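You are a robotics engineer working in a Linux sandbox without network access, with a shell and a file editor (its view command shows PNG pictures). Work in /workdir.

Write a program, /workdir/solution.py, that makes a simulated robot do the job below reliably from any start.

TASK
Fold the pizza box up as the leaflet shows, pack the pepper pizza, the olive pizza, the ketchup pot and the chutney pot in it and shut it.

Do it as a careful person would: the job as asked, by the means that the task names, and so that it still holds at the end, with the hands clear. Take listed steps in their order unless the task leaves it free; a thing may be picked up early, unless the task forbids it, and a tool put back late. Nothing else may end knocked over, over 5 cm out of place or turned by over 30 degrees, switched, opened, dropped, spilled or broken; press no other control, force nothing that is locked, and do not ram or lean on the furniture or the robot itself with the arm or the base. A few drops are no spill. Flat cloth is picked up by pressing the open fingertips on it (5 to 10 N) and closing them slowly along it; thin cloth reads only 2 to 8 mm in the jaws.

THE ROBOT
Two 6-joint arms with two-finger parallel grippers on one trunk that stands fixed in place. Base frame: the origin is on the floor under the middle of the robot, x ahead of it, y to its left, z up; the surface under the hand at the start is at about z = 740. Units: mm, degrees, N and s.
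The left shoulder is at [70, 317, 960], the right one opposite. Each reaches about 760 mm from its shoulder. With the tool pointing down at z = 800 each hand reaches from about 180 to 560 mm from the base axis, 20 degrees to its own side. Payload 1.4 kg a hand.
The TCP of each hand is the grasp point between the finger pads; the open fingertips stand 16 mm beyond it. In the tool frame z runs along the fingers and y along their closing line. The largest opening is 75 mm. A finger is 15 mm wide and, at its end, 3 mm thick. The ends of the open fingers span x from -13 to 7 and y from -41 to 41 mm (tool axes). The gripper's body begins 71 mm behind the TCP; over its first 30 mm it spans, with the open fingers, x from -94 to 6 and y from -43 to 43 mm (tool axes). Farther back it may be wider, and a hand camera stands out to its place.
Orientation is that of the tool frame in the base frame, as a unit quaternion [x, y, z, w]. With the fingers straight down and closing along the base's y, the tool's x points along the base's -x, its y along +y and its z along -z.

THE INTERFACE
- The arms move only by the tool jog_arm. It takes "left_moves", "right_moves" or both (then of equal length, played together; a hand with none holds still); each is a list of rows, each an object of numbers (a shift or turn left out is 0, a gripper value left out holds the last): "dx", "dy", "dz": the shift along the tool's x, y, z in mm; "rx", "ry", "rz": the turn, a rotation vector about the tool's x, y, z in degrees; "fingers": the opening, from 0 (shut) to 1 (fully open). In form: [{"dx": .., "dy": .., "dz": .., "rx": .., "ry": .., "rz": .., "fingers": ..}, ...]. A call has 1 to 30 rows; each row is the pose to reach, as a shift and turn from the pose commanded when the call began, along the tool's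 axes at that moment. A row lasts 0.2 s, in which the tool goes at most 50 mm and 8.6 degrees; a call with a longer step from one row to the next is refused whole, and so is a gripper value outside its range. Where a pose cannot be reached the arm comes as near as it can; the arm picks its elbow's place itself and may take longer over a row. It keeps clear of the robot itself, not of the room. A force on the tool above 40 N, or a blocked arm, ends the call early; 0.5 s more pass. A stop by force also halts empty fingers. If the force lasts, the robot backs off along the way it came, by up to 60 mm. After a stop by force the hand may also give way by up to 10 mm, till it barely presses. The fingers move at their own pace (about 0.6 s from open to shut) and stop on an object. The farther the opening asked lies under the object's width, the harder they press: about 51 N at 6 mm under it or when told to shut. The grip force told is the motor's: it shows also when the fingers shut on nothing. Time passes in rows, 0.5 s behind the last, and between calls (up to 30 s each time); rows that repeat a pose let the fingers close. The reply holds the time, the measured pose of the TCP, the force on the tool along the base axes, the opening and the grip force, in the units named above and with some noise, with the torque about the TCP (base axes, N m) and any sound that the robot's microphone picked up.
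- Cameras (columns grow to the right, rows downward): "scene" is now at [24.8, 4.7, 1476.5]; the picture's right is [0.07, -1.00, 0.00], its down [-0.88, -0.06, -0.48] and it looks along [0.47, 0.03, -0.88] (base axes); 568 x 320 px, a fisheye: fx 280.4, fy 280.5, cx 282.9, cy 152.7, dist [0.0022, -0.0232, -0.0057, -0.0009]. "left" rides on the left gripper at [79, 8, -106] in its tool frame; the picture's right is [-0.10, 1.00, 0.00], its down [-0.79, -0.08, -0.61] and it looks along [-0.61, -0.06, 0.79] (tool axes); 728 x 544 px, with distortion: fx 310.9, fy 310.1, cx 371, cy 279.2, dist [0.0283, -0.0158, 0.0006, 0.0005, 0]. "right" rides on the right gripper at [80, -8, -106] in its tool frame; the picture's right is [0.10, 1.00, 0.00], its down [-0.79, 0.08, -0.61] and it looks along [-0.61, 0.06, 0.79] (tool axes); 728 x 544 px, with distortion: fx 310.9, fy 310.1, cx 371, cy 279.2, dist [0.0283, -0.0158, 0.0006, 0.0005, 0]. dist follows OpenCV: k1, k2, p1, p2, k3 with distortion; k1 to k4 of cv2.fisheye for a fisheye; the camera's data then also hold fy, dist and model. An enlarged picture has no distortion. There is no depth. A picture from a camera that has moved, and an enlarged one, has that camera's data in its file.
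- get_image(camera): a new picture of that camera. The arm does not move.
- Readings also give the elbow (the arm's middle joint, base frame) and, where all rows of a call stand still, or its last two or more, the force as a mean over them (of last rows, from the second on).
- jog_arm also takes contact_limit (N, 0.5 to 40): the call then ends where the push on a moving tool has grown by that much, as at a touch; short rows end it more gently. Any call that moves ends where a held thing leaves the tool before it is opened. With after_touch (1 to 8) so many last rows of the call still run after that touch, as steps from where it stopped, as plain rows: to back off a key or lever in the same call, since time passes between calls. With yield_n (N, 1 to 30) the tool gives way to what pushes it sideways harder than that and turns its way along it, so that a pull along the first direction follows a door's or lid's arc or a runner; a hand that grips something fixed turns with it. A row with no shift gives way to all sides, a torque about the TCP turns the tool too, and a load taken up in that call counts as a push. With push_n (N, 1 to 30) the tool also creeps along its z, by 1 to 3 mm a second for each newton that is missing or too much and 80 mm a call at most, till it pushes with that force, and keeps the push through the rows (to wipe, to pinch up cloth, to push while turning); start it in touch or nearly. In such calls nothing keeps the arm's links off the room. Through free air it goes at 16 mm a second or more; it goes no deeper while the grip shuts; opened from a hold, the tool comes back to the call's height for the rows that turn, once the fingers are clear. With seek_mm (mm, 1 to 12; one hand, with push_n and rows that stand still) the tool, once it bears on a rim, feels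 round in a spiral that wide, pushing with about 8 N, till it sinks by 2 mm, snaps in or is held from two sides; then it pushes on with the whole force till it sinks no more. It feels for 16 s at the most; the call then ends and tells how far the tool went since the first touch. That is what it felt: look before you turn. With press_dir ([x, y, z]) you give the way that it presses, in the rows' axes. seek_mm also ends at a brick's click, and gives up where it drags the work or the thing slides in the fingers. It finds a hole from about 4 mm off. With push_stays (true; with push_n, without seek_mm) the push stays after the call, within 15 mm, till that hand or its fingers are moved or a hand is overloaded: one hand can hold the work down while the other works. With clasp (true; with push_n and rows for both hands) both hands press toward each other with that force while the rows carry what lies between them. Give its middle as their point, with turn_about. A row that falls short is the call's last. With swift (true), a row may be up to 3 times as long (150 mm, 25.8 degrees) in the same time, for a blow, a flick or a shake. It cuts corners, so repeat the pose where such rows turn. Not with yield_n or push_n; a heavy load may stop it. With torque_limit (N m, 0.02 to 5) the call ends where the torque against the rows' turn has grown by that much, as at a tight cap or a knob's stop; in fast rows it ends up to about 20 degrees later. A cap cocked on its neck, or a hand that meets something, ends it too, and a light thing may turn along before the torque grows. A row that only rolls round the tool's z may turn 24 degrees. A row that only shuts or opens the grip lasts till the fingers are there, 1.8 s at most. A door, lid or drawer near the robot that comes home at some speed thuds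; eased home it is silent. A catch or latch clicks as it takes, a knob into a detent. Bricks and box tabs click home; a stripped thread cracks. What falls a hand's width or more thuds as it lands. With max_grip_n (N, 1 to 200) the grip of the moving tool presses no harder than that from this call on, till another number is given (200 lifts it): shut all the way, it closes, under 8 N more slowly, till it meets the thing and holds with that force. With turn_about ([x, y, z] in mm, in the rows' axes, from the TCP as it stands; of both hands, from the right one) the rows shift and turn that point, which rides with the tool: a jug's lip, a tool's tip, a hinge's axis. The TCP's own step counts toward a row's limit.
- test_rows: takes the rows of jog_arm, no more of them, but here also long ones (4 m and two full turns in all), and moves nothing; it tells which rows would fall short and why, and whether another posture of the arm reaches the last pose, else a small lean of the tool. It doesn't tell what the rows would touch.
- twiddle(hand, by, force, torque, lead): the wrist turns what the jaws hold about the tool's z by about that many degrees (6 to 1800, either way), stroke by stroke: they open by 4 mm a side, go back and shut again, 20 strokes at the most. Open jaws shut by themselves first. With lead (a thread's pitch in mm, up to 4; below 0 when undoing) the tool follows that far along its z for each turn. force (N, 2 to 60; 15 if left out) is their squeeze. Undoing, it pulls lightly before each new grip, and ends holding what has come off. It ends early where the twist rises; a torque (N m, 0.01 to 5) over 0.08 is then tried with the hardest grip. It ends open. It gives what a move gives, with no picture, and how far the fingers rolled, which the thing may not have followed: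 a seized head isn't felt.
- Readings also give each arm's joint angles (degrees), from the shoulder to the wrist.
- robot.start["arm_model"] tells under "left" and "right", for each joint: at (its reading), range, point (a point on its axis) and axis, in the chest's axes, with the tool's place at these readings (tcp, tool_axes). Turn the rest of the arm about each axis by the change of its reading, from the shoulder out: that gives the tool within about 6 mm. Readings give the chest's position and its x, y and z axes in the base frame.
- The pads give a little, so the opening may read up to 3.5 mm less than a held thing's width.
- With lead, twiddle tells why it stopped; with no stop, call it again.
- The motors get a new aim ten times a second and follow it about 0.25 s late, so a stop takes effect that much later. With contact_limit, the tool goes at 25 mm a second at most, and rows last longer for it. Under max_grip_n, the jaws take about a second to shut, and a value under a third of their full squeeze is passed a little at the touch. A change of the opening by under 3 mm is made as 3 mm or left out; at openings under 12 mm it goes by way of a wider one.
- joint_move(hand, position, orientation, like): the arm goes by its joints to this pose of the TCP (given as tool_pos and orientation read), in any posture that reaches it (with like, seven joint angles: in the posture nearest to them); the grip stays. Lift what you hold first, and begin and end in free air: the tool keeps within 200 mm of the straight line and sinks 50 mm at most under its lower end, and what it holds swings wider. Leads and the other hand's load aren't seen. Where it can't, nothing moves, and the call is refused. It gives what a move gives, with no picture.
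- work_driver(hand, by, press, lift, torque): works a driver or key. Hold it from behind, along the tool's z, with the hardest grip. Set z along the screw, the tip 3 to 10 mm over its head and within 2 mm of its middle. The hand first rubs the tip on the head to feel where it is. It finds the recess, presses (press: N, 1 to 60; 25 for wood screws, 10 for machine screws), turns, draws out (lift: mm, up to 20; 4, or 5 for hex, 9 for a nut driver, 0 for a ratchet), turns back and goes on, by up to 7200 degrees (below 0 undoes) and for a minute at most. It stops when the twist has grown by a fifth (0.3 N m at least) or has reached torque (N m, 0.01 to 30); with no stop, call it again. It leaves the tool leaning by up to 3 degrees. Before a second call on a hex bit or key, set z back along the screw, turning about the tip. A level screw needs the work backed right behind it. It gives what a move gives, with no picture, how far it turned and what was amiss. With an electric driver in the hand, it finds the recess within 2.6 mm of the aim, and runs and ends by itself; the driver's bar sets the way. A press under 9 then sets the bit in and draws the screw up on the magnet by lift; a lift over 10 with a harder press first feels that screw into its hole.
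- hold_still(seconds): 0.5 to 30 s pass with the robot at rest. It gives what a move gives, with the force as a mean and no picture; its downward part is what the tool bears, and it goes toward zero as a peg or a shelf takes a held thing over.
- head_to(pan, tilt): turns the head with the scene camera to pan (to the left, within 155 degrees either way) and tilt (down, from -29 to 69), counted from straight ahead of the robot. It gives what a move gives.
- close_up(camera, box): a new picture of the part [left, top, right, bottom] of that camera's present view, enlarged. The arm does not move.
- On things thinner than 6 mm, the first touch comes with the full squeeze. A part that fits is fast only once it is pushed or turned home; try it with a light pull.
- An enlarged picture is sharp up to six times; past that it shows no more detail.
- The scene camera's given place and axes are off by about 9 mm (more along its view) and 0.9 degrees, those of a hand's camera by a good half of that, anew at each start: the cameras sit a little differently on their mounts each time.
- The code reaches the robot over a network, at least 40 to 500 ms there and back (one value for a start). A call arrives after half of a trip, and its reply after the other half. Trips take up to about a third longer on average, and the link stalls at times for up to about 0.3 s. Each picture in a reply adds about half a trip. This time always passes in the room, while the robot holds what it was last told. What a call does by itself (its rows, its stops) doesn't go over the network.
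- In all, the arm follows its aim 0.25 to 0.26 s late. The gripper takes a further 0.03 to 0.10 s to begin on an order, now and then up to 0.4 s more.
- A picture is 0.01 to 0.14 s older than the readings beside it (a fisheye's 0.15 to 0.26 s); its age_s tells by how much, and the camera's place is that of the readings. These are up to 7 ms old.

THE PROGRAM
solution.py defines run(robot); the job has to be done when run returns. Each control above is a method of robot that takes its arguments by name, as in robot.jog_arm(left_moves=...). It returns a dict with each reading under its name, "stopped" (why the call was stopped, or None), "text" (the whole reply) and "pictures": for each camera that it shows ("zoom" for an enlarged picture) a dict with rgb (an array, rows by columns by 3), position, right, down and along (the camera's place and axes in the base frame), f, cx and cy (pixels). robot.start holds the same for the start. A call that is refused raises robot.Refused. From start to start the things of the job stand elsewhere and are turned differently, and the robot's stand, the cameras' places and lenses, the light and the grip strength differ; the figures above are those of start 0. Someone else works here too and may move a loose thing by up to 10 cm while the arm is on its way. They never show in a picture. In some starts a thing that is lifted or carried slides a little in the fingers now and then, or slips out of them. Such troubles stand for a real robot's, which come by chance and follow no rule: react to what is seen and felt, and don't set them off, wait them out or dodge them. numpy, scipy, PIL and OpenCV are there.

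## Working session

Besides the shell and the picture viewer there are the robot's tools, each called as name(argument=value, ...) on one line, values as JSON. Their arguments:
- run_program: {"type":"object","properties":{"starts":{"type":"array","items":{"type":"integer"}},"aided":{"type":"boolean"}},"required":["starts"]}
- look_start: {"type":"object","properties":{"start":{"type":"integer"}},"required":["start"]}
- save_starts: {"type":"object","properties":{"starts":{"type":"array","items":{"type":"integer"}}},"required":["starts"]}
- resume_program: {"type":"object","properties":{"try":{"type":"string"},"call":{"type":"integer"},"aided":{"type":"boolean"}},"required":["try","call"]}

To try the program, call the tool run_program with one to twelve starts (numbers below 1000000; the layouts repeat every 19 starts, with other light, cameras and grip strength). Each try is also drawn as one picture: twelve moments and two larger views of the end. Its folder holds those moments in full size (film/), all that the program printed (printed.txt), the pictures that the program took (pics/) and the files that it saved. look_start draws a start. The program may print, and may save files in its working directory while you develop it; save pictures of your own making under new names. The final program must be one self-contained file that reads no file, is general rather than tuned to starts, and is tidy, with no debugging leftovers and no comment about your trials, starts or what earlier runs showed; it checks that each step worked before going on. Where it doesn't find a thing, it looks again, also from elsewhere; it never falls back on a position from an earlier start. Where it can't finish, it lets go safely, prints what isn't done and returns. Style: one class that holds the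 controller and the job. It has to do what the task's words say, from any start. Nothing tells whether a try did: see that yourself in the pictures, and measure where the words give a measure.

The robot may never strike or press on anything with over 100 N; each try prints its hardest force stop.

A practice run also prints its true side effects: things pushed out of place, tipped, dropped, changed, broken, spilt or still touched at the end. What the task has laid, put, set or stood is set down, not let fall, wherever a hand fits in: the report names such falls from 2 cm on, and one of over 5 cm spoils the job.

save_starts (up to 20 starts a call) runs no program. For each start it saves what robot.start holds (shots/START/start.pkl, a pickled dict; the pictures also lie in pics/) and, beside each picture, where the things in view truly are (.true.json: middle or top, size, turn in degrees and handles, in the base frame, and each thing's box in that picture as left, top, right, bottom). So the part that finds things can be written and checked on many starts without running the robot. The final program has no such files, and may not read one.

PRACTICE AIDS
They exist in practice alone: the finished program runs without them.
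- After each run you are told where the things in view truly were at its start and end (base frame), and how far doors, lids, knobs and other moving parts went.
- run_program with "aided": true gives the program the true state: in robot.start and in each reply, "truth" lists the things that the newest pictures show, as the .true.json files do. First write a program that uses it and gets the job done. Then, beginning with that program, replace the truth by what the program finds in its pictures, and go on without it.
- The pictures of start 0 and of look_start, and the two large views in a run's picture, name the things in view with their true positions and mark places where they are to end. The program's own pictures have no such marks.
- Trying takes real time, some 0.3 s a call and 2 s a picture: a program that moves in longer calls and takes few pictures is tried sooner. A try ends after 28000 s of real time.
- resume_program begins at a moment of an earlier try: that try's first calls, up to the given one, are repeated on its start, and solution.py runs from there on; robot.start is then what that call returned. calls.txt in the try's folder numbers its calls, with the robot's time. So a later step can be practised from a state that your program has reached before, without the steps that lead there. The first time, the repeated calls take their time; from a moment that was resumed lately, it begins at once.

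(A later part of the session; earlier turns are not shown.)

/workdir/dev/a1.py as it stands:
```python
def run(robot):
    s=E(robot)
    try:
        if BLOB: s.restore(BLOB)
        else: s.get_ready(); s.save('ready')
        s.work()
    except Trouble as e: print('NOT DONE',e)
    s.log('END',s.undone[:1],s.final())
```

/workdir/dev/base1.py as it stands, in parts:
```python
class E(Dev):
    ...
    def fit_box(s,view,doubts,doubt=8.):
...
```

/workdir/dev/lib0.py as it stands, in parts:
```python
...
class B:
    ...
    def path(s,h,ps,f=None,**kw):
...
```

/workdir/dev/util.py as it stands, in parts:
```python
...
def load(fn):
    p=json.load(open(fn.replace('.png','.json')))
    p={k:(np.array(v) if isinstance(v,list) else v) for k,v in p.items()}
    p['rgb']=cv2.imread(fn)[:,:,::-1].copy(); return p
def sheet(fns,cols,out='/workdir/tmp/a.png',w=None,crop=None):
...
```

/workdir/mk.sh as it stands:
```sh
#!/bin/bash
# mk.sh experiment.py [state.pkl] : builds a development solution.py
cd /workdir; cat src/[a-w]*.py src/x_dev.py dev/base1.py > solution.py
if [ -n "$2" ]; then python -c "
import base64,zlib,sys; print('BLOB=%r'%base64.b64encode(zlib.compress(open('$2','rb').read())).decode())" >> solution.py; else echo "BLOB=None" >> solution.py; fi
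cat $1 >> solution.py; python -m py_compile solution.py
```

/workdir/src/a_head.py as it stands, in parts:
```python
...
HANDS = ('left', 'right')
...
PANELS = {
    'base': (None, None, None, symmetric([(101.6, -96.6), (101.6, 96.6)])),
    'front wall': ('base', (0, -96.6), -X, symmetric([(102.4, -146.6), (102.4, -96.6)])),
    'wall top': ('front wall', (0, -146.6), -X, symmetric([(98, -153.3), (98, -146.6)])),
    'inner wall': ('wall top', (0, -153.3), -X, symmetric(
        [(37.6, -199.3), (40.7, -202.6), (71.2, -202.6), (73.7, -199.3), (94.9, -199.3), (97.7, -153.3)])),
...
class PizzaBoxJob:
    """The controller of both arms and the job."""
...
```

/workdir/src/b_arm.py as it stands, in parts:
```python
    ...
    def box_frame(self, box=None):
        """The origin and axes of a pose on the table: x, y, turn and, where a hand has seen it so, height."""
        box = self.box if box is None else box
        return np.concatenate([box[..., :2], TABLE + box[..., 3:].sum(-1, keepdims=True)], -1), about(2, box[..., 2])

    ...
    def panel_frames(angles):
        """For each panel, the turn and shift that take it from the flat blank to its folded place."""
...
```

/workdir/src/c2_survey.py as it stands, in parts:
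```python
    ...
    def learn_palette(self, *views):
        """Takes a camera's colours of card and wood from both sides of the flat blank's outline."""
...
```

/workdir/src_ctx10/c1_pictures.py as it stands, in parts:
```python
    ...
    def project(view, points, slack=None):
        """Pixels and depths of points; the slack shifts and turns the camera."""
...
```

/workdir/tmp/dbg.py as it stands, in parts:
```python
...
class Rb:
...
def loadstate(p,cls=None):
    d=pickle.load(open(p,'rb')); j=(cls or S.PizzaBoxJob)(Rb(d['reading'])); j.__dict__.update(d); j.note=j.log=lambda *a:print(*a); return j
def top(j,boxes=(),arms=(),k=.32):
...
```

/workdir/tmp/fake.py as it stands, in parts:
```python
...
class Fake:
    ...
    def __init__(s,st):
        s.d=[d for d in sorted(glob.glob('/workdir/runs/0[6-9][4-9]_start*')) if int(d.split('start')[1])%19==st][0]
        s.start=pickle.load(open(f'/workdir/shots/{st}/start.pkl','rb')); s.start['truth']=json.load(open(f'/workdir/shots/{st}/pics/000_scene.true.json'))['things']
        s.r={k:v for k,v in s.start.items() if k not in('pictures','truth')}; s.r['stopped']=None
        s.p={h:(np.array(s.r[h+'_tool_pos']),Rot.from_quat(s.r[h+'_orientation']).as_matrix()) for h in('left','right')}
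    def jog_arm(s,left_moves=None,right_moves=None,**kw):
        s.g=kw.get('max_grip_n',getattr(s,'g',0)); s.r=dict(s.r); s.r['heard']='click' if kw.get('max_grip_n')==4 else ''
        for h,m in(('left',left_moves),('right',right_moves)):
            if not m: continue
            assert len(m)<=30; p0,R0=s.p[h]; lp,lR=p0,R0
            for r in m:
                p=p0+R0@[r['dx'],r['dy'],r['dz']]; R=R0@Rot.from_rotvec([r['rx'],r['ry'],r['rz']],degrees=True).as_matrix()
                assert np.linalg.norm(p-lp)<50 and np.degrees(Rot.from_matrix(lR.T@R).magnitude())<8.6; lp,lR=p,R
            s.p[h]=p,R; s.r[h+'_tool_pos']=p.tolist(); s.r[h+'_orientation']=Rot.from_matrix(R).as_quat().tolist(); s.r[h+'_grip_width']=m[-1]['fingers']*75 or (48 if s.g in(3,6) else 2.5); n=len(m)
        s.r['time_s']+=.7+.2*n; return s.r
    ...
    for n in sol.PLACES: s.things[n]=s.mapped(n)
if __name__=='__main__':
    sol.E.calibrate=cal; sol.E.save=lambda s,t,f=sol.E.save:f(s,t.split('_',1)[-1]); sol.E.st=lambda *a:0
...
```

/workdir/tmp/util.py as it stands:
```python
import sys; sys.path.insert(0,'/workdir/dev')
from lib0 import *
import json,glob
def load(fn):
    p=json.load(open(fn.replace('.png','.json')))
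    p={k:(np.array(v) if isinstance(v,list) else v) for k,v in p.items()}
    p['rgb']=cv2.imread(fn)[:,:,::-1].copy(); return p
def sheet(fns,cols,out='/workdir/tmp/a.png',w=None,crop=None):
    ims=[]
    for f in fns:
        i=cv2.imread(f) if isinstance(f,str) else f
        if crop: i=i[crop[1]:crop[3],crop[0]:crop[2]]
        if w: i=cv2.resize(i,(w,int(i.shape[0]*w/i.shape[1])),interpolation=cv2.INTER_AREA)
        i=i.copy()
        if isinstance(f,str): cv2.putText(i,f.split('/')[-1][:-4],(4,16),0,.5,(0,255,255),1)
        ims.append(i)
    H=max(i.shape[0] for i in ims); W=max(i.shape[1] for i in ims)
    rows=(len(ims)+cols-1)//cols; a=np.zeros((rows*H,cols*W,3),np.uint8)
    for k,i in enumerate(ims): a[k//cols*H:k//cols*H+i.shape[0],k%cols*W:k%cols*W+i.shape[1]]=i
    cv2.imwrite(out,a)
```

```bash
cd /workdir; cat src/g_slide.py src/h_pack.py
```

```text
    # ---------------------------------------------------------------- sliding the box

    def grip_options(self, sides, ys):
        """Ways to take an upright side from above."""
        options = []
        for side, y, lean, flip in itertools.product(sides, ys, (-32, -16, 0, 16, 32), (1, -1)):
            angle, sign = self.angles[side + ' side'], SIDES[side]
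            place = self.on_panel(side + ' side', (sign * 131, y, CARD / 2))
            if angle > 55 and self.things_distance(self.in_room(place - sign * 18 * X)) > 4:
                axes = self.tool_axes(-sign * X, min(90 - angle, 5), lean, flip)
                options.append(self.option(axes, [place + 55 * Z, place], 30, cost=(lean / 60) ** 2, spot=place, side=side))
        skip = [name for name in PANELS if name.endswith('side') or self.lies_flat(name, self.angles) or abs(self.angles[name]) < 20 and name.endswith('ear')]
        return self.clear_of_card(options, self.angles, skip, 4) if options else []

    def drag_options(self):
        """Ways to press both open fingertips on the base of the flat blank."""
        return [self.option(about(2, roll) @ self.tool_axes(Y, 0, lean), [(x, y, 60), (x, y, CARD)], OPEN, cost=1 + (lean / 30) ** 2,
                            spot=vec(x, y, CARD), foot=vec(x, y, 0))
                for x, y, roll, lean in itertools.product((-40, 40), (-40, 50), range(0, 360, 45), (-20, 0, 20))]

    def slide(self, goal):
        """Slides the box over the table toward a new place: by one of its sides, or the flat blank under the fingertips."""
        boxes = self.slide_path(goal)
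        options = self.grip_options(SIDES, (-55, 0, 55)) or self.drag_options()
        plans = []
        for hand in HANDS:
            cost, q = self.rate(hand, options, boxes)
            cost[1:][abs(np.diff(q[:, :, 1, 5], axis=0)) > 90] = np.inf
            total = np.maximum.accumulate(cost) + 2.0 * np.arange(9)[::-1, None]
            total[:2] = np.inf
            last, best = np.unravel_index(total.argmin(), total.shape)
            plans.append((total[last, best], last, dict(options[best], hand=hand)))
        cost, last, way = min(plans, key=lambda plan: plan[0])
        if not np.isfinite(cost):
            raise Trouble('no hand can move the box')
        self.note('slide', cost, last, way)
        hand, place, gripped = way['hand'], way['spot'], 'side' in way
        self.approach(way)
        frames = np.c_[self.resampled(boxes[:last + 1], 16), np.full(16, way['frame'][3])]
        frames[:, :3] += np.linspace(self.box - boxes[0], np.zeros(3), 16)
        if gripped:
            self.settle(hand, self.stroke(way, place + 30 * Z))
            self.move({hand: [self.stroke(way, place), self.stroke(way, place, opening=0)]}, 12, rest=4, max_grip_n=25)
            self.move({hand: [self.stroke(dict(way, frame=frame), place + 3 * Z, opening=0) for frame in frames]}, 14)
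        else:
            self.settle(hand, self.stroke(way, place + 10 * Z))
            self.move({hand: [self.stroke(way, place - 3 * Z)]}, 5)
            place = self.felt(way)
            self.move({hand: [self.stroke(dict(way, frame=frame), place, -10 * Z) for frame in frames]}, 10)
        way['frame'] = frames[-1]
        self.set_box(frames[-1])
        if gripped:
            self.settle(hand, self.stroke(way, place + Z, opening=0))
        self.st('slid', hand)
        self.move({hand: [self.stroke(way, place + Z)] * 3 + [self.stroke(way, place + 55 * Z)]}, 20)

    def shape_points(self, angles):
        """Points on the outlines of all panels, in the box frame."""
        points = []
        for name, (axes, shift) in self.panel_frames(angles).items():
            outline = np.array(PANELS[name][3])
            outline = np.vstack([outline, (outline + np.roll(outline, -1, 0)) / 2])
            points.append(shift + np.c_[outline, np.full(len(outline), CARD / 2)] @ axes.T)
        points = np.vstack(points)
        return points[np.unique(np.round(points / 25), axis=0, return_index=True)[1]]

    def box_room(self, boxes, angles):
        """How much room the box has at these places: from other things, and from falling off the table."""
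        origin, frame = self.box_frame(boxes)
        points = origin[..., None, :] + self.shape_points(angles) @ np.swapaxes(frame, -1, -2)
        borne = origin[..., None, :] + BORNE @ np.swapaxes(frame, -1, -2)
        near = self.things_distance(points, [name for name in self.things if name not in self.loose_things()])
        return np.minimum(np.minimum(self.room_distance(points - 6 * Z), near).min(-1), self.table_room(borne).min(-1))

    def table_room(self, points):
        pose, half = self.table
        return -box_distance((points[..., :2] - pose[:2]) @ about(2, pose[2])[:2, :2], -half, half)

    def slide_map(self):
        """A lattice of places round the box, the room that it has at each, and the fare for the cheapest slide there."""
        steps = np.stack(np.meshgrid(np.arange(-17, 18), np.arange(-17, 18), np.arange(-8, 9), indexing='ij'), -1)
        boxes = self.box + steps * [20, 20, 7.5]
        room = np.array([self.box_room(layer, self.angles) for layer in boxes])
        toll = np.where(room > min(room[17, 17, 8] - 2, 4), np.clip(15 - room, 0, 15) / 60, np.inf)
        strides = np.linalg.norm(steps[16:19, 16:19, 7:10] * [0.08, 0.08, 0.11], axis=-1)
        fares = np.where(steps.any(-1), np.inf, 0)
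        for _ in range(45):
            fares = np.minimum(fares, grey_erosion(fares, structure=-strides, mode='nearest') + toll)
        return boxes, room, fares

    def slide_path(self, goal):
        """Nine places along the cheapest slide toward a goal."""
        boxes, _, fares = self.slide_map()
        index = np.array(np.unravel_index((np.linalg.norm(boxes - goal, axis=-1) + np.where(fares < np.inf, 0, 1e4)).argmin(), fares.shape))
        path = [boxes[tuple(index)]]
        while fares[tuple(index)] > 0:
            around = np.clip(index + np.array(list(itertools.product((-1, 0, 1), repeat=3))), 0, np.subtract(fares.shape, 1))
            index = around[fares[tuple(around.T)].argmin()]
            path.insert(0, boxes[tuple(index)])
        path = np.array(path)
        for _ in range(3):
            path[1:-1] = (path[:-2] + 2 * path[1:-1] + path[2:]) / 4
        return self.resampled(path, 9)

    @staticmethod
    def resampled(path, count):
        return np.transpose([np.interp(np.linspace(0, len(path) - 1, count), np.arange(len(path)), column) for column in path.T])

    def placements(self, *shapes):
        """Places that the box can be slid to, with room for these shapes too, and the fare for each."""
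        boxes, room, fares = (part[:, :, ::2] for part in self.slide_map())
        chequer = np.indices(fares.shape)[:2].sum(0) % 2 == 0
        keep = chequer & (fares < np.inf) & ((room > 10) | (fares == 0))
        boxes, fares = boxes[keep], fares[keep]
        for angles in shapes:
            keep = self.box_room(boxes, angles) > np.where(fares > 0, 15, 4)
            boxes, fares = boxes[keep], fares[keep]
        return boxes, fares + (fares > 0) * (1.2 + np.maximum(abs(boxes[:, 1] + 60) - 170, 0) / 100)

    # ---------------------------------------------------------------- packing

    @staticmethod
    def relative(pose, frame):
        """A pose on the table (x, y, turn), seen from another."""
        return np.r_[(pose[:2] - frame[:2]) @ about(2, frame[2])[:2, :2], pose[2] - frame[2]]

    @staticmethod
    def absolute(pose, frame):
        return np.r_[frame[:2] + about(2, frame[2])[:2, :2] @ pose[:2], frame[2] + pose[2]]

    def loose_things(self):
        """The things that aren't in the box."""
        return [name for name, pose in self.things.items() if name == 'tray' or abs(self.relative(pose, self.box)[:2]).max() > 90]

    def grasp_options(self, name):
        """Ways to hold a pizza or a pot, in its own frame."""
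        middle, depth, opening, step = (18, 7, 70, 180) if name.endswith('pizza') else (29, 12, 66, 30)
        options = []
        for roll, lean in itertools.product(range(0, 360, step), range(-30, 31, 10)):
            axes = about(2, roll) @ self.tool_axes(Y, 0, lean)
            place = middle * Z + axes @ vec(2, 0, depth)
            options.append(self.option(axes, [place + 70 * Z, place], opening, cost=(lean / 35) ** 2, spot=place, lean=lean))
        return options

    def rim_options(self):
        """Ways to hold the tray by its rim, in its own frame."""
        spots = [(sign * 73, y, -sign * X) for sign in (1, -1) for y in (-115, -37, 61)]
        spots += [(x, sign * 148, -sign * Y) for sign in (1, -1) for x in (-45, 0, 45)]
        things = {name: self.relative(pose, self.things['tray']) for name, pose in self.things.items()}
        balls, options = self.hand_balls(26), []
        for (x, y, inward), back, lean, flip in itertools.product(spots, (0, 18), (-32, -16, 0, 16, 32), (1, -1)):
            place, axes = vec(x, y, 6 + abs(lean) / 12), self.tool_axes(inward, back, lean, flip)
            middles = place + (balls[:, :3] - TIP * Z) @ axes.T + TABLE * Z
            room = (self.things_distance(middles, ['tray'], things) - balls[:, 3]).min()
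            if room > 0:
                cost = (lean / 60) ** 2 + back / 40 + self.tightness(room, 0, 10) / 3
                options.append(self.option(axes, [place + 55 * Z, place], 26, cost=cost, spot=place))
        return options

    def tray_outline(self, trays):
        x, y = np.meshgrid(np.linspace(-75, 75, 5), np.linspace(-150, 150, 9))
        origin, frame = self.box_frame(trays)
        return origin[..., None, :] + np.c_[x.ravel(), y.ravel(), np.full(x.size, 2)] @ np.swapaxes(frame, -1, -2)

    def plan_packing(self, names):
        """Where the box and the tray have to stand for one hand to reach both."""
        tray = self.things['tray']
        steps = np.arange(-240, 241, 30.0)
        moves = np.array(list(itertools.product(steps, steps, (-25, 0, 25))))
        moves = moves[np.argsort(np.hypot(moves[:, 0], moves[:, 1]) + abs(moves[:, 2]))[:500]]
        for share in (1, 0.6, 0.3):
            outline = self.tray_outline(tray + share * moves)
            room = np.minimum(self.room_distance(outline), self.table_room(outline) + 30).min(-1)
            moves = moves[room >= min(room[0] - 2 + 10 * share, 12)]
        boxes, fares = self.placements()
        slots = [self.option(about(2, roll) @ self.tool_axes(Y, 0, lean), [(*place, z) for place in PLACES.values() for z in (12, 90)], 70, cost=(lean / 35) ** 2)
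                 for roll in (0, 180) for lean in (-10, 0, 10)]
        rims, plans = self.rim_options(), []
        for hand in HANDS:
            tray_cost = moves.any(1) * 2.5 + np.hypot(moves[:, 0], moves[:, 1]) / 120 + abs(moves[:, 2]) / 50
            for name in names:
                pose = self.relative(self.things[name], tray)
                carried = (abs(pose[:2]) < [75, 150]).all()
                poses = np.array([self.absolute(pose, tray + carried * move) for move in moves])
                tray_cost = tray_cost + self.rate(hand, [o for o in self.grasp_options(name) if abs(o['lean']) <= 10], poses, ())[0].min(1)
            rim_cost, q = self.rate(hand, rims, tray + moves, ())
            rim_cost = np.where(abs(q[:, :, 1, 5] - q[0, :, 1, 5]) < 90, np.maximum(rim_cost, rim_cost[0]), np.inf)
            tray_cost[1:] += rim_cost[1:].min(1)
            box_cost = self.rate(hand, slots, boxes)[0].min(1) + fares
            chosen = np.argsort(box_cost)[:150]
            origin, frame = self.box_frame(boxes[chosen])
            for m in np.argsort(tray_cost)[:40]:
                outline = self.tray_outline(tray + vec(0.5, 1)[:, None] * moves[m]).reshape(-1, 3)
                room = self.card_distance((outline - origin[:, None]) @ frame, self.angles).min(1) if m else np.full(len(chosen), 99)
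                total = tray_cost[m] + box_cost[chosen] + self.tightness(room, 12, 35)
                plans.append((total.min(), boxes[chosen[total.argmin()]], tray + moves[m]))
        return min(plans, key=lambda plan: plan[0])

    def draw_tray(self, goal):
        """Slides the tray by its rim."""
        start, options, plans = self.things['tray'], self.rim_options(), []
        for hand in HANDS:
            cost, q = self.rate(hand, options, np.linspace(start, goal, 3), ())
            cost = cost + self.snugness(hand, q, 26, self.things)
            cost = np.where(np.ptp(q[:, :, 1, 5], axis=0) < 90, cost.max(0), np.inf)
            plans.append((cost.min(), dict(options[cost.argmin()], hand=hand)))
        cost, way = min(plans, key=lambda plan: plan[0])
        if not np.isfinite(cost):
            raise Trouble('no hand can move the tray')
        self.note('tray', cost, way)
        hand, place = way['hand'], way['spot']

        def hold(tray, opening, height=0.0):
            return self.stroke(dict(way, frame=tray), place + height * Z, opening=opening)

        self.park(OTHER[hand])
        self.travel(hand, hold(start, 26, 55), rest=2)
        start = self.sight(hand, 'tray')
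        self.settle(hand, hold(start, 26, 18))
        self.settle(hand, hold(start, 26), 6)
        self.move({hand: [hold(start, 0)]}, rest=6, max_grip_n=40)
        self.st('rim', hand)
        held = self.reading[hand + '_grip_width'] > 0.8
        if held:
            self.move({hand: [hold(tray, 0, 1) for tray in np.linspace(start, goal, 16)]}, 8, rest=2)
            for name, pose in self.things.items():
                if (abs(self.relative(pose, start)[:2]) < [75, 150]).all():
                    self.things[name] = self.absolute(self.relative(pose, start), goal)
            self.things['tray'] = goal
        end = goal if held else start
        self.move({hand: [hold(end, 18, 1)] * 3 + [hold(end, 18, 55)]}, 15)

    def sight(self, hand, name):
        """The pose of the tray, a pizza or a pot as the hand over it sees it."""
        view, known = self.picture(hand), self.things[name]
        pose, _ = self.find_tray(view, known, 20) if name == 'tray' else self.find_thing(view, name, known, 25)
        return np.r_[pose[:2], known[2] + (not name.endswith('pot')) * ((pose[2] - known[2] + 90) % 180 - 90)]

    def snugness(self, hand, q, opening, skip):
        """The cost of how near the hand comes to the card and to other things."""
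        middles, radii = self.arm_balls(hand, q, opening)
        distance = np.minimum(self.things_distance(middles, skip), self.card_distance(self.in_box(middles), self.angles, ['base']))
        return self.tightness((distance - radii).min((-1, -2)), -1, 8) / 2

    def plan_carry(self, name):
        """The grasp for a thing, and its pose in the box."""
        options = self.grasp_options(name)
        turns = (0, 180) if name.endswith('pizza') else range(0, 360, 30)
        poses = np.array([self.things[name]] + [self.absolute(vec(*PLACES[name], angle), self.box) for angle in turns])
        plans = []
        for hand in HANDS:
            cost, q = self.rate(hand, options, poses, ())
            cost[0] += self.snugness(hand, q[0], options[0]['opening'], [name, 'tray'])
            cost[1:] += self.snugness(hand, q[1:], options[0]['opening'] - 10, [name])
            total = cost[0] + cost[1:] + abs(q[1:, :, 0, 5] - q[0, :, 0, 5]) / 300
            slot, best = np.unravel_index(total.argmin(), total.shape)
            plans.append((total[slot, best], dict(options[best], hand=hand), poses[1 + slot]))
        return min(plans, key=lambda plan: plan[0])

    def carry(self, name, way, goal):
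        """Puts a thing into the box. Tells whether the hand kept it all the way."""
        hand, place, start = way['hand'], way['spot'], self.things[name]
        width = SIZES[name.split()[-1]][1]

        def hold(pose, opening, height=0.0):
            return self.stroke(dict(way, frame=pose), place + height * Z, opening=opening)

        def holding():
            return width - 15 < self.reading[hand + '_grip_width'] < width + 8

        self.park(OTHER[hand])
        self.travel(hand, hold(start, way['opening'], 70), rest=2)
        start = self.sight(hand, name)
        self.settle(hand, hold(start, way['opening'], 30))
        self.settle(hand, hold(start, way['opening']), 8)
        self.move({hand: [hold(start, 0)]}, rest=12, max_grip_n=3 if name.endswith('pizza') else 6)
        self.st('grasp', hand)
        if not holding():
            self.move({hand: [hold(start, way['opening'])] * 3 + [hold(start, way['opening'], 70)]})
            return False
        ends = hold(start, 0, 68), hold(goal, 0, 68)
        between = np.linspace(*ends, 12)
        position, axes, _ = self.chain(hand, between[:, :6])
        level = axes[0] @ np.eye(3)
        rows = []
        for tcp, tool in zip(np.linspace(position[0], position[-1], 12), axes):
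            swing = np.degrees(np.arctan2(np.cross(level[:, 1], tool[:, 1])[2], level[:, 1] @ tool[:, 1]))
            rows.append(np.r_[self.solve(hand, tcp, about(2, swing) @ level), 0])
        kept = self.move({hand: rows}, 16, holding=True) and holding()
        if kept:
            self.peek(hand)
            self.settle(hand, hold(goal, 0, 40))
            kept = self.move({hand: [hold(goal, 0, -1)]}, 5, rest=2, holding=True) and holding()
        self.st('set', hand)
        here = np.r_[self.aimed_joints(hand), width + 10]
        self.move({hand: [here] * 4})
        self.anchor(hand)
        position, axes = self.pose(hand)
        self.move({hand: [np.r_[self.solve(hand, position + height * Z, axes), width + 10] for height in (15, 40, 70)]}, 15)
        if kept:
            self.things[name] = goal
        return kept
```

```bash
cd /workdir; cat src/i_shut.py; cd tmp; sed -i "s/s.r\[h+'_grip_width'\]=m\[-1\]/s.r[h+'_gripper_force']=10; s.r[h+'_grip_width']=m[-1]/" fake.py; cd ..; ./mk.sh dev/a1.py; cd tmp; (timeout 1500 python fake.py 0 1 2 3 4 5 6 7 > fk_a.txt 2>&1 &) ; (timeout 1500 python fake.py 8 9 10 11 12 14 15 17 > fk_b.txt 2>&1 &)
```

```text
    # ---------------------------------------------------------------- shutting

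    def lid_pose(self, way, wall, lid, reach):
        """The place of the shut fingertips and the tool's axes that push the lid so far from its crease."""
        swing = wall + lid
        back = np.interp(swing, [0, 60, 100, 130], [way['back'], 46, 46, 38])
        axes = self.tool_axes(-Y, back, way['lean'], way['flip'])
        on_face, corner = (self.on_panel('lid', (way['x'], 146.7 + s, -2), back_wall=wall, lid=lid) for s in (reach, 184))
        if swing < 62:
            return corner + (184 - reach) * self.tool_axes(-Y, back - 14)[:, 2], axes
        return on_face, axes

    def shut_options(self):
        """Ways to lift the lid by its far edge, to push the back wall upright and the lid down."""
        path = [(0, 0, 184), (5, 35, 160), (6, 72, 125), (0, 78, 3), (90, 40, 3)]
        options = []
        for x, lean, flip, back in itertools.product((-30, 0, 30), range(-36, 37, 12), (1, -1), (44, 34, 24)):
            way = dict(x=x, lean=lean, flip=flip, back=back)
            places, axes = zip(*[self.lid_pose(way, *stage) for stage in path])
            options.append(self.option(np.array([axes[0], *axes]), [places[0] + vec(0, 40, 70), *places], 0,
                                       cost=(lean / 45) ** 2 + abs(x) / 100 + (44 - back) / 30, foot=places[0], **way))
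        return options

    def wall_options(self):
        """Ways to hold the front wall."""
        return [self.option(self.tool_axes(Y, 0, lean, flip), [(x, -93.2, 95), (x, -93.2, 20)], 34, cost=(lean / 45) ** 2 + abs(x) / 100,
                            spot=vec(x, -93.2, 20), lean=lean, flip=flip)
                for x, lean, flip in itertools.product((-30, 0, 30), range(-36, 37, 12), (1, -1))]

    def hold_wall(self, hold):
        hand, place = hold['hand'], hold['spot']
        self.settle(hand, self.stroke(hold, place + 44 * Z))
        self.settle(hand, self.stroke(hold, place), 10)
        self.move({hand: [self.stroke(hold, place, opening=0)]}, rest=5, max_grip_n=60)
        self.st('wall held', hand)

    def brace(self, hold, place, force):
        return self.stroke(hold, place, force * Y, 0, self.tool_axes(Y, -force / 3, hold['lean'], hold['flip']))

    def raise_lid(self, way, hold):
        hand = way['hand']

        def push(wall, lid, reach, shift=(0, 0, 0), force=(0, 0, 0)):
            place, axes = self.lid_pose(way, wall, lid, reach)
            return self.stroke(way, place + shift, force, axes=axes)

        def go(tag, start, end, count=6, step=12, **more):
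            self.move({hand: [push(*stage, **more) for stage in np.linspace(start, end, count)[1:]]}, step)
            self.show(tag, hand)

        self.settle(hand, push(0, 0, 184, (0, 40, 14)))
        self.settle(hand, push(0, 0, 184, (0, 14, 8)), 8)
        held = self.felt(hold)
        self.move({hand: [push(0, 0, 184, (0, 10, 2)), push(0, 0, 184, (0, 7, -3))]}, 4)
        self.show('table', hand)
        self.move({hand: [push(0, 0, 184, (0, 0, -1), (0, -force, -3)) for force in (0, 3, 6, 9)],
                   hold['hand']: [self.brace(hold, held, force) for force in (0, 2, 4, 6)]}, 4)
        self.show('corner', hand)
        go('4', (0, 0, 182), (1, 3, 181), 4, 4, force=(0, -7, 0))
        self.move({hold['hand']: [self.brace(hold, held, 3)], hand: [push(*stage, force=(0, -3, 1)) for stage in np.linspace((1, 3, 181), (4, 12, 170), 5)]}, 8)
        self.show('16', hand)
        go('40', (4, 12, 170), (5, 35, 160))
        go('60', (5, 35, 160), (6, 54, 145))
        go('75', (6, 56, 145), (5, 70, 110))
        go('low', (5, 70, 110), (0, 72, 30), 4)
        self.settle(hand, push(0, 78, 3, (0, 9, 5)), 8)
        self.move({hand: [push(0, 78, 3, (0, 7, -3)), push(0, 78, 3, (0, -1, -3))]}, 4)
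        self.show('crease', hand)
        self.snap((0, 90, 60), 70)
        self.push_wall(way, hold, held)

    def push_wall(self, way, hold, held):
        hand = way['hand']
        shift = (self.felt(way) - self.lid_pose(way, 0, 78, 2)[0]) * [0, 1, 0]

        def push(wall, inward, lift):
            c, s = cos_sin(wall)
            place = vec(way['x'], 96.6 + 53.5 * c + 1.5 * s, 1.5 + (53.5 - 4 * s) * s)
            return self.stroke(way, place + shift, vec(0, -inward * c - lift * s, lift * c - inward * s), axes=self.lid_pose(way, wall, 40, 0)[1])

        self.move({hand: [push(0, force, 0) for force in (4, 8, 11)], hold['hand']: [self.brace(hold, held, force) for force in (4, 8, 11)]}, 5)
        self.show('pushed', hand)
        for part in np.array_split(np.linspace(0, 54, 18), 3):
            self.move({hand: [push(wall, 11 - wall / 14, min(2 + wall / 3, 6)) for wall in part]}, 5)
            self.show(f'wall {part[-1]:.0f}', hand)
        self.move({hand: [push(wall, 7 - (wall - 54) / 9, 6) for wall in np.linspace(57, 88, 10)]}, 5)
        self.show('wall 90', hand)
        self.call('hold_still', seconds=10)
        self.move({hand: [push(wall, 0, 0) for wall in (75, 60, 45)] + [self.stroke(way, vec(way['x'], 200, 40) + shift, axes=self.lid_pose(way, 45, 0, 0)[1])],
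                   hold['hand']: [self.stroke(hold, held, opening=0)]}, 8)
        self.move({hold['hand']: [self.stroke(hold, held + height * Z) for height in (0, 0, 0, 75)]}, 10, max_grip_n=200)
        self.show('off', hand)

    def lid_angles(self, swing):
        """How the back wall and the lid share a swing, pushed from where they rest."""
        wall, lid = self.angles['back wall'], self.angles['lid']
        wall = np.interp(swing, [min(wall + lid, 140), 143, 153], [min(wall, 85), 85, 90])
        return {'back wall': wall, 'lid': swing - wall}

    def on_lid(self, x, swing, reach):
        return self.on_panel('lid', (x, 146.7 + reach, -1), **self.lid_angles(swing))

    def tuck_options(self):
        """Ways to lower the lid with one finger and to tuck its flap in with the other."""
        rest, options = self.angles['back wall'] + self.angles['lid'], []
        for x, lean, flip, back in itertools.product((-25, 0, 25), range(-30, 31, 10), (1, -1), (16, 0, -18, -36)):
            start = self.on_lid(x, rest, 150) + 22 * Y
            axes = [self.tool_axes(-Y, tilt, lean, flip) for tilt in (back, back, 0, -14, 10)]
            places = [start + 70 * Z, start, self.on_lid(x, 160, 145), self.on_lid(x, 172, 110), self.on_lid(x, 180, 118)]
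            options.append(self.option(axes, places, OPEN, -flip, (lean / 35) ** 2 + abs(x) / 60 + (16 - back) / 45,
                                       x=x, lean=lean, flip=flip, back=back, alone=2))
        return options

    def post_options(self):
        """Ways to stand the shut fingers on the table, against the back wall."""
        return [self.option(self.tool_axes(-Y, 17, lean, flip), [(0, 135, 80), (0, 107, 0)], 0, cost=(lean / 40) ** 2,
                            spot=vec(0, 107, 0), foot=vec(0, 107, 0), lean=lean, flip=flip)
                for lean, flip in itertools.product(range(-30, 31, 10), (1, -1))]

    def shut_lid(self, way, post):
        hand, x, flare = way['hand'], way['x'], self.angles['flap']
        rest = self.angles['back wall'] + self.angles['lid']

        def tool(back):
            return self.tool_axes(-Y, back, way['lean'], way['flip'])

        def lower(swing, back, reach, shift=(0, 0, 0), down=0.0):
            return self.stroke(way, self.on_lid(x, swing, reach) + shift, -down * Z, axes=tool(back))

        def tuck(swing, flap, back, force):
            place = self.on_panel('flap', (x, 329.5 + 28, 0), flap=flap, **self.lid_angles(swing))
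            return self.stroke(dict(way, finger=way['flip']), place, force * Y, OPEN, tool(back))

        def go(tag, rows, step):
            self.move({hand: rows}, step)
            self.show(tag, hand, way['finger']); self.st('   outer', hand, -way['finger'])

        self.settle(hand, lower(rest, way['back'], 150, (0, 22, 60)))
        go('behind', [lower(rest, way['back'], 150, (0, 22, 0))], 15)
        go('120', [lower(swing, way['back'], 150) for swing in np.linspace(rest, 120, 6)], 12)
        go('145', [lower(swing, way['back'], 150, down=1) for swing in np.linspace(120, 145, 5)], 10)
        go('160', [lower(*stage, down=1.5) for stage in np.linspace((145, way['back'], 150), (160, 0, 145), 5)], 8)
        self.snap((0, -30, 70), 60)
        self.angles.update(self.lid_angles(160))
        self.peek(hand)
        spot = post['spot'] + x * X
        self.travel(post['hand'], self.stroke(post, spot + vec(0, 28, 80)))
        self.peek(post['hand'])
        self.settle(post['hand'], self.stroke(post, spot + vec(0, 14, 14)))
        self.press(dict(post, spot=spot))
        self.snap((0, -30, 70), 60)
        go('half', [tuck(*stage) for stage in np.linspace((161, flare, -1, 0), (162, 85, -4, 5), 5)], 6)
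        go('in', [tuck(*stage) for stage in np.linspace((162, 85, -4, 5), (163, 110, -8, 10), 5)], 6)
        self.snap((0, -60, 70), 50)
        go('down', [tuck(*stage) for stage in np.linspace((163, 110, -8, 10), (172, 106, -14, 10), 6)], 5)
        go('eased', [tuck(*stage) for stage in np.linspace((172, 106, -14, 10), (171, 80, -10, 0), 4)], 6)
        self.snap((0, -60, 60), 50)
        go('rolled', [lower(172, back, 118, down=2) for back in (-4, 4, 10)], 6)
        go('home', [lower(swing, 10, 118, down=down) for swing, down in ((175, 4), (178, 6), (180, 8))], 4)
        go('let go', [lower(180, 10, 118, (0, 0, height)) for height in (0, 15, 70)], 12)
        self.let_up(post)
```

```bash
cd /workdir; ls runs | tail -8; for d in runs/065_*; do echo $d $(ls $d/rec_*.pkl | wc -l); done; python - <<'E'
import pickle,glob,numpy as np
for f in sorted(glob.glob('runs/065_start8/rec_*.pkl')):
    d=pickle.load(open(f,'rb')); print(f[-12:-4],d['kind'],d['view']['camera'],d['undone'],[k for k,v in d['state']['doubts'].items() if v>3],len(d['fresh']))
E
```

```text
064_start8
064_start9
065_start0
065_start12
065_start14
065_start15
065_start17
065_start8
runs/065_start0 104
runs/065_start12 56
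runs/065_start14 18
runs/065_start15 98
runs/065_start17 58
runs/065_start8 102
0039_001 box right fold the left side [] 16
0051_002 box right fold the left side ['left side'] 16
0066_003 box right fold the left side ['left side'] 16
0084_004 box right fold the left side ['left side'] 16
0102_005 box right fold the left side ['left side'] 16
0106_006 box scene fold the left side ['left side'] 7
0108_007 box left fold the right side [] 16
0119_008 box left fold the right side ['right side'] 16
0136_009 box left fold the right side ['right side'] 16
0160_010 box scene fold the right side ['right side'] 8
0162_011 box right fold the right side [] 16
0179_012 box right fold the right side ['right side'] 16
0193_013 box right fold the right side ['right side'] 16
0208_014 box right fold the right side ['right side'] 16
0224_015 box right fold the right side ['right side'] 16
0228_016 box scene fold the right side ['right side'] 8
0231_017 box left turn in the left front ear [] 16
0246_018 box scene turn in the left front ear [] 7
0249_019 box right turn in the left front ear [] 16
0256_020 box left turn in the left front ear ['left front ear'] 16
0270_021 box scene turn in the left front ear ['left side', 'left front ear'] 7
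0273_022 box right turn in the right front ear [] 16
0280_023 box left turn in the right front ear ['right front ear'] 16
0294_024 box scene turn in the right front ear ['right side', 'right front ear'] 6
0297_025 box left fold the inner wall [] 16
0309_026 box left fold the inner wall ['wall top'] 16
0324_027 box left fold the inner wall ['wall top'] 16
0341_028 box left fold the inner wall ['wall top'] 16
0359_029 box left fold the inner wall ['wall top'] 16
0375_030 box left fold the inner wall ['wall top'] 16
0394_031 box left fold the inner wall ['wall top'] 16
0398_032 box scene fold the inner wall ['wall top'] 7
0402_033 box right lock the front wall [] 16
0409_034 box left lock the front wall [] 16
0415_035 box left lock the front wall ['front wall', 'wall top'] 16
0439_036 box scene lock the front wall [] 7
0442_037 box left turn in the left back ear [] 16
0449_038 box right turn in the left back ear ['left back ear'] 16
0463_039 box scene turn in the left back ear ['left back ear'] 7
0466_040 box left turn in the left back ear [] 16
0481_041 box scene turn in the left back ear [] 6
0484_042 box left turn in the left back ear [] 16
0496_043 box scene turn in the left back ear [] 6
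0499_044 box left turn in the left back ear [] 16
0507_045 box right turn in the left back ear ['left back ear'] 16
0521_046 box scene turn in the left back ear ['left back ear'] 6
0524_047 box right turn in the right back ear [] 16
0531_048 box left turn in the right back ear ['right back ear'] 16
0545_049 box scene turn in the right back ear ['right back ear'] 6
0548_050 box left turn in the right back ear [] 16
0562_051 box scene turn in the right back ear [] 7
0565_052 box right turn in the right back ear [] 16
0572_053 box left turn in the right back ear ['right back ear'] 16
0589_054 box scene turn in the right back ear ['right back ear'] 7
0592_055 box left fold the flap [] 16
0604_056 box scene fold the flap [] 7
0607_057 box right fold the flap [] 16
0620_058 box right fold the flap ['flap'] 16
0639_059 box right fold the flap ['flap'] 16
0656_060 box right fold the flap ['flap'] 16
0669_061 box right fold the flap ['flap'] 16
0673_062 box scene fold the flap ['flap'] 7
0675_063 box right fold the left wing [] 16
0688_064 box right fold the left wing ['left wing'] 16
0702_065 box right fold the left wing ['left wing'] 16
0717_066 box right fold the left wing ['left wing'] 16
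0721_067 box scene fold the left wing ['left wing'] 7
0724_068 box left fold the right wing [] 16
0733_069 box scene fold the right wing [] 7
0735_070 box right fold the right wing [] 16
0748_071 box right fold the right wing ['right wing'] 16
0766_072 box right fold the right wing ['right wing'] 16
0786_073 box right fold the right wing ['right wing'] 16
0804_074 box right fold the right wing ['right wing'] 16
0808_075 box scene fold the right wing ['right wing'] 6
0813_076 box left pack the pepper pizza [] 16
0828_077 box scene pack the pepper pizza [] 7
0831_078 sight left pack the pepper pizza [] 15
0849_079 box scene pack the pepper pizza [] 7
0854_080 sight left pack the pepper pizza [] 16
0866_081 peek left pack the pepper pizza [] 16
0873_082 box scene pack the pepper pizza [] 7
0880_083 sight left pack the olive pizza [] 16
0886_084 peek left pack the olive pizza [] 16
0897_085 box scene pack the olive pizza [] 7
0904_086 sight left pack the ketchup pot [] 16
0919_087 peek left pack the ketchup pot [] 16
0927_088 box scene pack the ketchup pot [] 7
0934_089 sight left pack the chutney pot [] 16
0940_090 peek left pack the chutney pot [] 16
0947_091 box scene pack the chutney pot [] 7
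0954_092 sight left put the tray back [] 16
0968_093 box scene put the tray back [] 7
0973_094 box left raise the back wall [] 16
0984_095 box scene raise the back wall [] 6
0987_096 box left raise the back wall [] 16
0993_097 box right raise the back wall [] 16
1022_098 box scene raise the back wall ['back wall', 'lid'] 6
1025_099 box left shut the lid [] 16
1033_100 peek left shut the lid [] 16
1036_101 peek right shut the lid [] 16
1058_102 box scene shut the lid ['back wall', 'lid', 'flap'] 6
```

```bash
cd /workdir; cat > tmp/fb.py <<'E'
"""offline check of fit_box on recorded views.  fb.py GLOB [filter]"""
import sys,glob,time
from dbg import *
def loadrec(f):
    d=pickle.load(open(f,'rb')); v=dict(d['view'],rgb=cv2.imdecode(d['png'],1))
    j=PizzaBoxJob.__new__(PizzaBoxJob); j.__dict__.update(BASE); j.__dict__.update(d['state']); j.random=np.random.default_rng(0)
    j.joints=lambda h:d['q'][h]
    return j,v,d
_s=pickle.load(open('/workdir/shots/0/start.pkl','rb')); BASE=dict(PizzaBoxJob(Rb(_s)).__dict__)
def palettes(folder):
    p=folder+'/pal.pkl'
    if '065_' not in folder: return None
    if not os.path.exists(p):
        P={}
        for h in HANDS:
            got=[]
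            for f in sorted(glob.glob(folder+'/rec_*.pkl')):
                j,v,d=loadrec(f)
                if v['camera']==h and d['kind']=='box': j.learn_palette(v); got.append(j.palette[h])
                if len(got)==3: break
            if got: P[h]=np.nanmedian(got,0)
        pickle.dump(P,open(p,'wb'))
    return pickle.load(open(p,'rb'))
def get(f):
    j,v,d=loadrec(f); P=palettes(os.path.dirname(f))
    if P: j.palette.update(P)
    return j,v,d
def draw(j,v,pose,ang,c,im):
    o,a=j.box_frame(np.array(pose,float))
    for n,(ax,sh) in j.panel_frames(ang).items():
        ol=np.array(PANELS[n][3]); P=o+(sh+np.c_[ol,[1.5]*len(ol)]@ax.T)@a.T
        cv2.polylines(im,[np.int32(np.clip(j.project(v,P)[0],-5e3,5e3)*8)],True,c,1,cv2.LINE_AA,3)
    return im
def one(f):
    j,v,d=get(f); t=time.process_time()
    if d['kind']!='box': return None
    q,B,sc=j.fit_box(v,j.doubts,d['doubt']); p=d['tbox'].copy(); p[2]=q[2]+(p[2]-q[2]+180)%360-180
    return dict(f=f,cam=v['camera'],q=q,B=B,sc=sc,p=p,A={**j.angles,**d['tang']},prior=j.angles,pbox=j.box,doubts=j.doubts,fresh=d['fresh'],undone=d['undone'],t=time.process_time()-t)
def ab(n): return ''.join(w[0] for w in n.split()).upper()
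def line(r):
    return f"{r['f'].split('/')[-2][2:].replace('_start','/')}:{r['f'][-7:-4]} {r['cam'][0]} {np.round(r['q']-np.r_[r['p'],0]).astype(int).tolist()} "+' '.join(f"{ab(n)}{r['prior'][n]:.0f}>{r['B'][n]:.0f}({r['A'][n]:.0f})" for n in r['B'] if r['doubts'][n]>3 or abs(r['B'][n]-r['A'][n])>6)+f" s{r['sc']:.0f}"
def bad(r): return (abs(r['q'][:3]-r['p'])>([12,12,4] if r['cam']!='scene' else [6,6,2.5])).any() or any(abs(r['B'][n]-r['A'][n])>8 for n in r['B'])
def rec(tag):
    run,rest=tag.split('/'); st,n=rest.split(':'); return glob.glob(f'/workdir/runs/{int(run):03d}_start{st}/rec_*_{int(n):03d}.pkl')[0]
def show(tags,cols=3,w=480,maps=False):
    ims=[]
    for t in tags:
        f=rec(t); j,v,d=get(f); r=one(f); im=v['rgb'][...,::-1].copy()
        if r: print(line(r)); draw(j,v,r['p'],r['A'],(0,200,0),im); draw(j,v,r['q'],r['B'],(0,0,255),im)
        cv2.putText(im,t,(4,20),0,.7,(0,255,255),2); ims.append(im)
    sheet(ims,cols,w=w)
if __name__=='__main__':
    if sys.argv[1]=='show': show(sys.argv[4:],int(sys.argv[2]),int(sys.argv[3])); sys.exit()
    from multiprocessing import Pool
    fs=sorted(sum((glob.glob('/workdir/runs/'+g+'/rec_*.pkl') for g in sys.argv[1].split(',')),[]))
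    for d in {os.path.dirname(f) for f in fs}: palettes(d)
    if len(sys.argv)>2: fs=eval(sys.argv[2])
    with Pool(2) as P: R=[r for r in P.map(one,fs,4) if r]
    pickle.dump(R,open('/workdir/tmp/fb.pkl','wb'))
    for c in('scene','hand'):
        S=[r for r in R if (r['cam']=='scene')==(c=='scene')]
        if S: print(c,len(S),'bad',sum(map(bad,S)),'median err',np.median([abs(r['q']-np.r_[r['p'],0]) for r in S],0),'t',round(np.mean([r['t'] for r in S]),1))
    open('/workdir/tmp/fb.txt','w').write(''.join(('BAD ' if bad(r) else 'ok  ')+line(r)+'\n' for r in R))
E
sleep 420; cat tmp/fk_a.txt tmp/fk_b.txt | cut -c1-250
```

```text
== 0
5 0.92l 0.57r 0.16l 0.28l 0.68l 0.46l 2.96r 0.81r 0.59r 0.0r 0.01r 0.33r 0.46l 0.26l 0.01l 0.04l 0.0r 1.08l cpu 36
[624 1040s] END []  box[ 340.  123. -179.]
== 1
5 0.0r 0.63r 0.16l 0.28l 0.68l 1.69l 0.69r 0.71r 0.0r 1.44r 0.03r 0.31l 0.23l 0.2l 0.22l 0.0r 1.24l cpu 76
[594 988s] END []  box[ 336. -200.  153.]
== 2
7 0.0r 0.37r 0.63l 0.6l 0.6r 1.69l 0.65r 0.59r 0.0r 0.27r 1.08r 0.31r 0.24r 0.01r 0.21r 0.36r 1.48l cpu 109
[619 1050s] END []  box[ 480. -288.  166.]
== 3
8 0.0r 0.0r 0.3l 0.19l 0.68l 1.02l 2.9r 0.95r 0.74l 0.02r 0.0r 0.13r 0.77l 0.7l 0.9l 0.55l 0.53r 0.68l cpu 147
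[654 1084s] END []  box[327. -98. 120.]
== 4
9 0.0r 0.03r 0.78l 0.25l 0.68l 0.59l 0.68r 0.67l 0.65r 0.02r 0.03r 0.34r 0.35r 0.73r 0.02r 1.36r 1.19l cpu 186
[641 1055s] END []  box[ 283. -137.  130.]
== 5
7 0.0r 0.0r 0.27l 0.25l 0.68l 0.63l 2.8r 0.95r 0.71l 0.03r 0.0r 0.01r 0.26l 0.19l 0.02l 0.07l 0.62r 1.24l cpu 229
[644 1078s] END []  box[396. -22. 149.]
== 6
6 0.0r 0.02r 0.76l 0.35l 0.6r 0.8l 0.69r 0.86r 0.0r 0.06r 0.17r 0.77r 1.2r 0.57r 0.23r 1.39r 1.48l cpu 264
[615 1037s] END []  box[ 341. -292.  178.]
== 7
4 0.0r 0.0r 1.31l 0.63l 0.65r 0.63l 0.65r 0.55r 0.0r 0.0r 1.09r 0.41r 0.83l 0.74l 0.2l 0.41r 1.26l cpu 295
[567 963s] END []  box[ 432. -180.  141.]
== 8
7 0.0r 1.12r 0.17l 0.25l 0.68l 0.85l 2.96r 0.93r 0.62l 0.07r 0.0r 0.0r 0.69l 0.31l 0.19l 0.01l 0.37r 0.68l cpu 43
[643 1070s] END []  box[340.  -9. 137.]
== 9
9 0.0r 0.0r 0.27l 0.18l 0.68l 0.6l 0.73r 0.64l 0.27r 0.0r 0.27r 1.95l 0.38l 0.05l 0.01l 0.82r 0.89l cpu 81
[639 1064s] END []  box[ 303. -124.  148.]
== 10
5 0.0r 0.0r 2.76r 1.03l 0.68r 0.63l 1.15r 1.8r 0.0r 0.32r 0.0r 0.93r 0.95l 0.43r 0.66r 1.22r 1.27l cpu 109
[601 1028s] END []  box[ 283. -199.  177.]
== 11
9 0.0r 0.73r 1.15l 0.25l 0.6l 0.6l 0.66r 1.01l 0.73r 0.0r 0.0r 0.32l 0.25l 0.01l 0.06l 2.08r 0.84l cpu 155
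[638 1064s] END []  box[323. -77. 136.]
== 12
6 0.0r 0.0r 1.12l 0.38l 0.73l 0.59l 0.68r 0.62l 0.46r 0.0r 0.0r cpu 200
[477 730s] END ['pack the pepper pizza']  box[360. -79. 134.
pack the pepper pizza: no hand can get at it
pack the pepper pizza: no hand can get at it
pack the pepper pizza: no hand can get at it
pack the pepper pizza: no hand can get at it
pack the pepper pizza: no hand can get at it
pack the pepper pizza: no hand can get at it
NOT DONE could not pack the pepper pizza
== 14
3 0.0r 0.37r 2.72r 0.55l 0.68r 0.63l 0.69r 0.59r 0.0r 0.0r 0.33r 1.68l 0.18l 0.72l 0.18l 0.41r 1.49l cpu 229
[556 942s] END []  box[ 387. -235.  176.]
== 15
6 0.0r 0.0r 0.97l 0.77l 0.6l 0.63l 0.66r 0.63l 0.37r 0.56r 0.27l cpu 268
[477 732s] END ['pack the pepper pizza']  box[ 307. -143.  1
pack the pepper pizza: no hand can get at it
pack the pepper pizza: no hand can get at it
pack the pepper pizza: no hand can get at it
pack the pepper pizza: no hand can get at it
pack the pepper pizza: no hand can get at it
pack the pepper pizza: no hand can get at it
NOT DONE could not pack the pepper pizza
== 17
7 0.0r 0.11r 0.23l 3.32l 1.91r 0.64l 2.01r 0.86r 0.0r 0.0r 0.27r 0.42r 0.16r 0.0r 0.03r 0.37r 1.16l cpu 308
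[622 1050s] END []  box[ 436. -300.  150.]
```

```bash
cd /workdir/tmp; for n in 12 15; do grep -E 'packing|place|slide|plan' fk/$n/log.txt | tail -5 | cut -c1-200; ls fk/$n | tail -3; done; python - <<'E'
from dbg import *
import glob
ims=[]
for n in (12,15):
    j=loadstate(sorted(glob.glob(f'/workdir/tmp/fk/{n}/state_pack*'))[0]); print(j.things, {k:np.round(v[0]) for k,v in j.obstacles.items()}); ims.append(top(j))
    ims.append(cv2.resize(j.overview['rgb'][...,::-1],(544,368)))
sheet(ims,2)
E
```

```text
[472 730s] packing pack the pepper pizza inf inf [380.  -59.  134.1] [658.   45.   33.3] box [ 140.  -299.   179.1] cpu 188
[473 730s] packing pack the pepper pizza inf inf [380.  -59.  134.1] [658.   45.   33.3] box [ 140.  -299.   179.1] cpu 191
[474 730s] packing pack the pepper pizza inf inf [380.  -59.  134.1] [658.   45.   33.3] box [ 140.  -299.   179.1] cpu 194
[475 730s] packing pack the pepper pizza inf inf [380.  -59.  134.1] [658.   45.   33.3] box [ 140.  -299.   179.1] cpu 197
[476 730s] packing pack the pepper pizza inf inf [380.  -59.  134.1] [658.   45.   33.3] box [ 140.  -299.   179.1] cpu 200
state_turn_in_the_left_front_ear.pkl
state_turn_in_the_right_back_ear.pkl
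state_turn_in_the_right_front_ear.pkl
[472 732s] packing pack the pepper pizza inf inf [407.  -3. 116.] [475.   69.  -11.2] box [ 627. -103.   71.] cpu 259
[473 732s] packing pack the pepper pizza inf inf [407.  -3. 116.] [475.   69.  -11.2] box [ 627. -103.   71.] cpu 262
[474 732s] packing pack the pepper pizza inf inf [407.  -3. 116.] [475.   69.  -11.2] box [ 627. -103.   71.] cpu 264
[475 732s] packing pack the pepper pizza inf inf [407.  -3. 116.] [475.   69.  -11.2] box [ 627. -103.   71.] cpu 266
[476 732s] packing pack the pepper pizza inf inf [407.  -3. 116.] [475.   69.  -11.2] box [ 627. -103.   71.] cpu 268
state_turn_in_the_left_front_ear.pkl
state_turn_in_the_right_back_ear.pkl
state_turn_in_the_right_front_ear.pkl
{'tray': array([658. ,  45. ,  33.3]), 'pepper pizza': array([ 713.,  -39., -149.]), 'olive pizza': array([ 666.,   33., -145.]), 'ketchup pot': array([ 638.,  144., -147.]), 'chutney pot': array([ 575.,  102., -147.])} {'leaflet': array([ 494., -400.,  740.]), 1: array([965., 333., 740.]), 2: array([1058.,  474.,  740.])}
{'tray': array([625. , 159. ,  13.8]), 'pepper pizza': array([ 650.,   54., -169.]), 'olive pizza': array([ 630.,  137., -165.]), 'ketchup pot': array([ 642.,  251., -167.]), 'chutney pot': array([ 568.,  234., -167.])} {'leaflet': array([ 462., -405.,  740.]), 1: array([962., 339., 740.]), 2: array([1052.,  492.,  740.])}
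```

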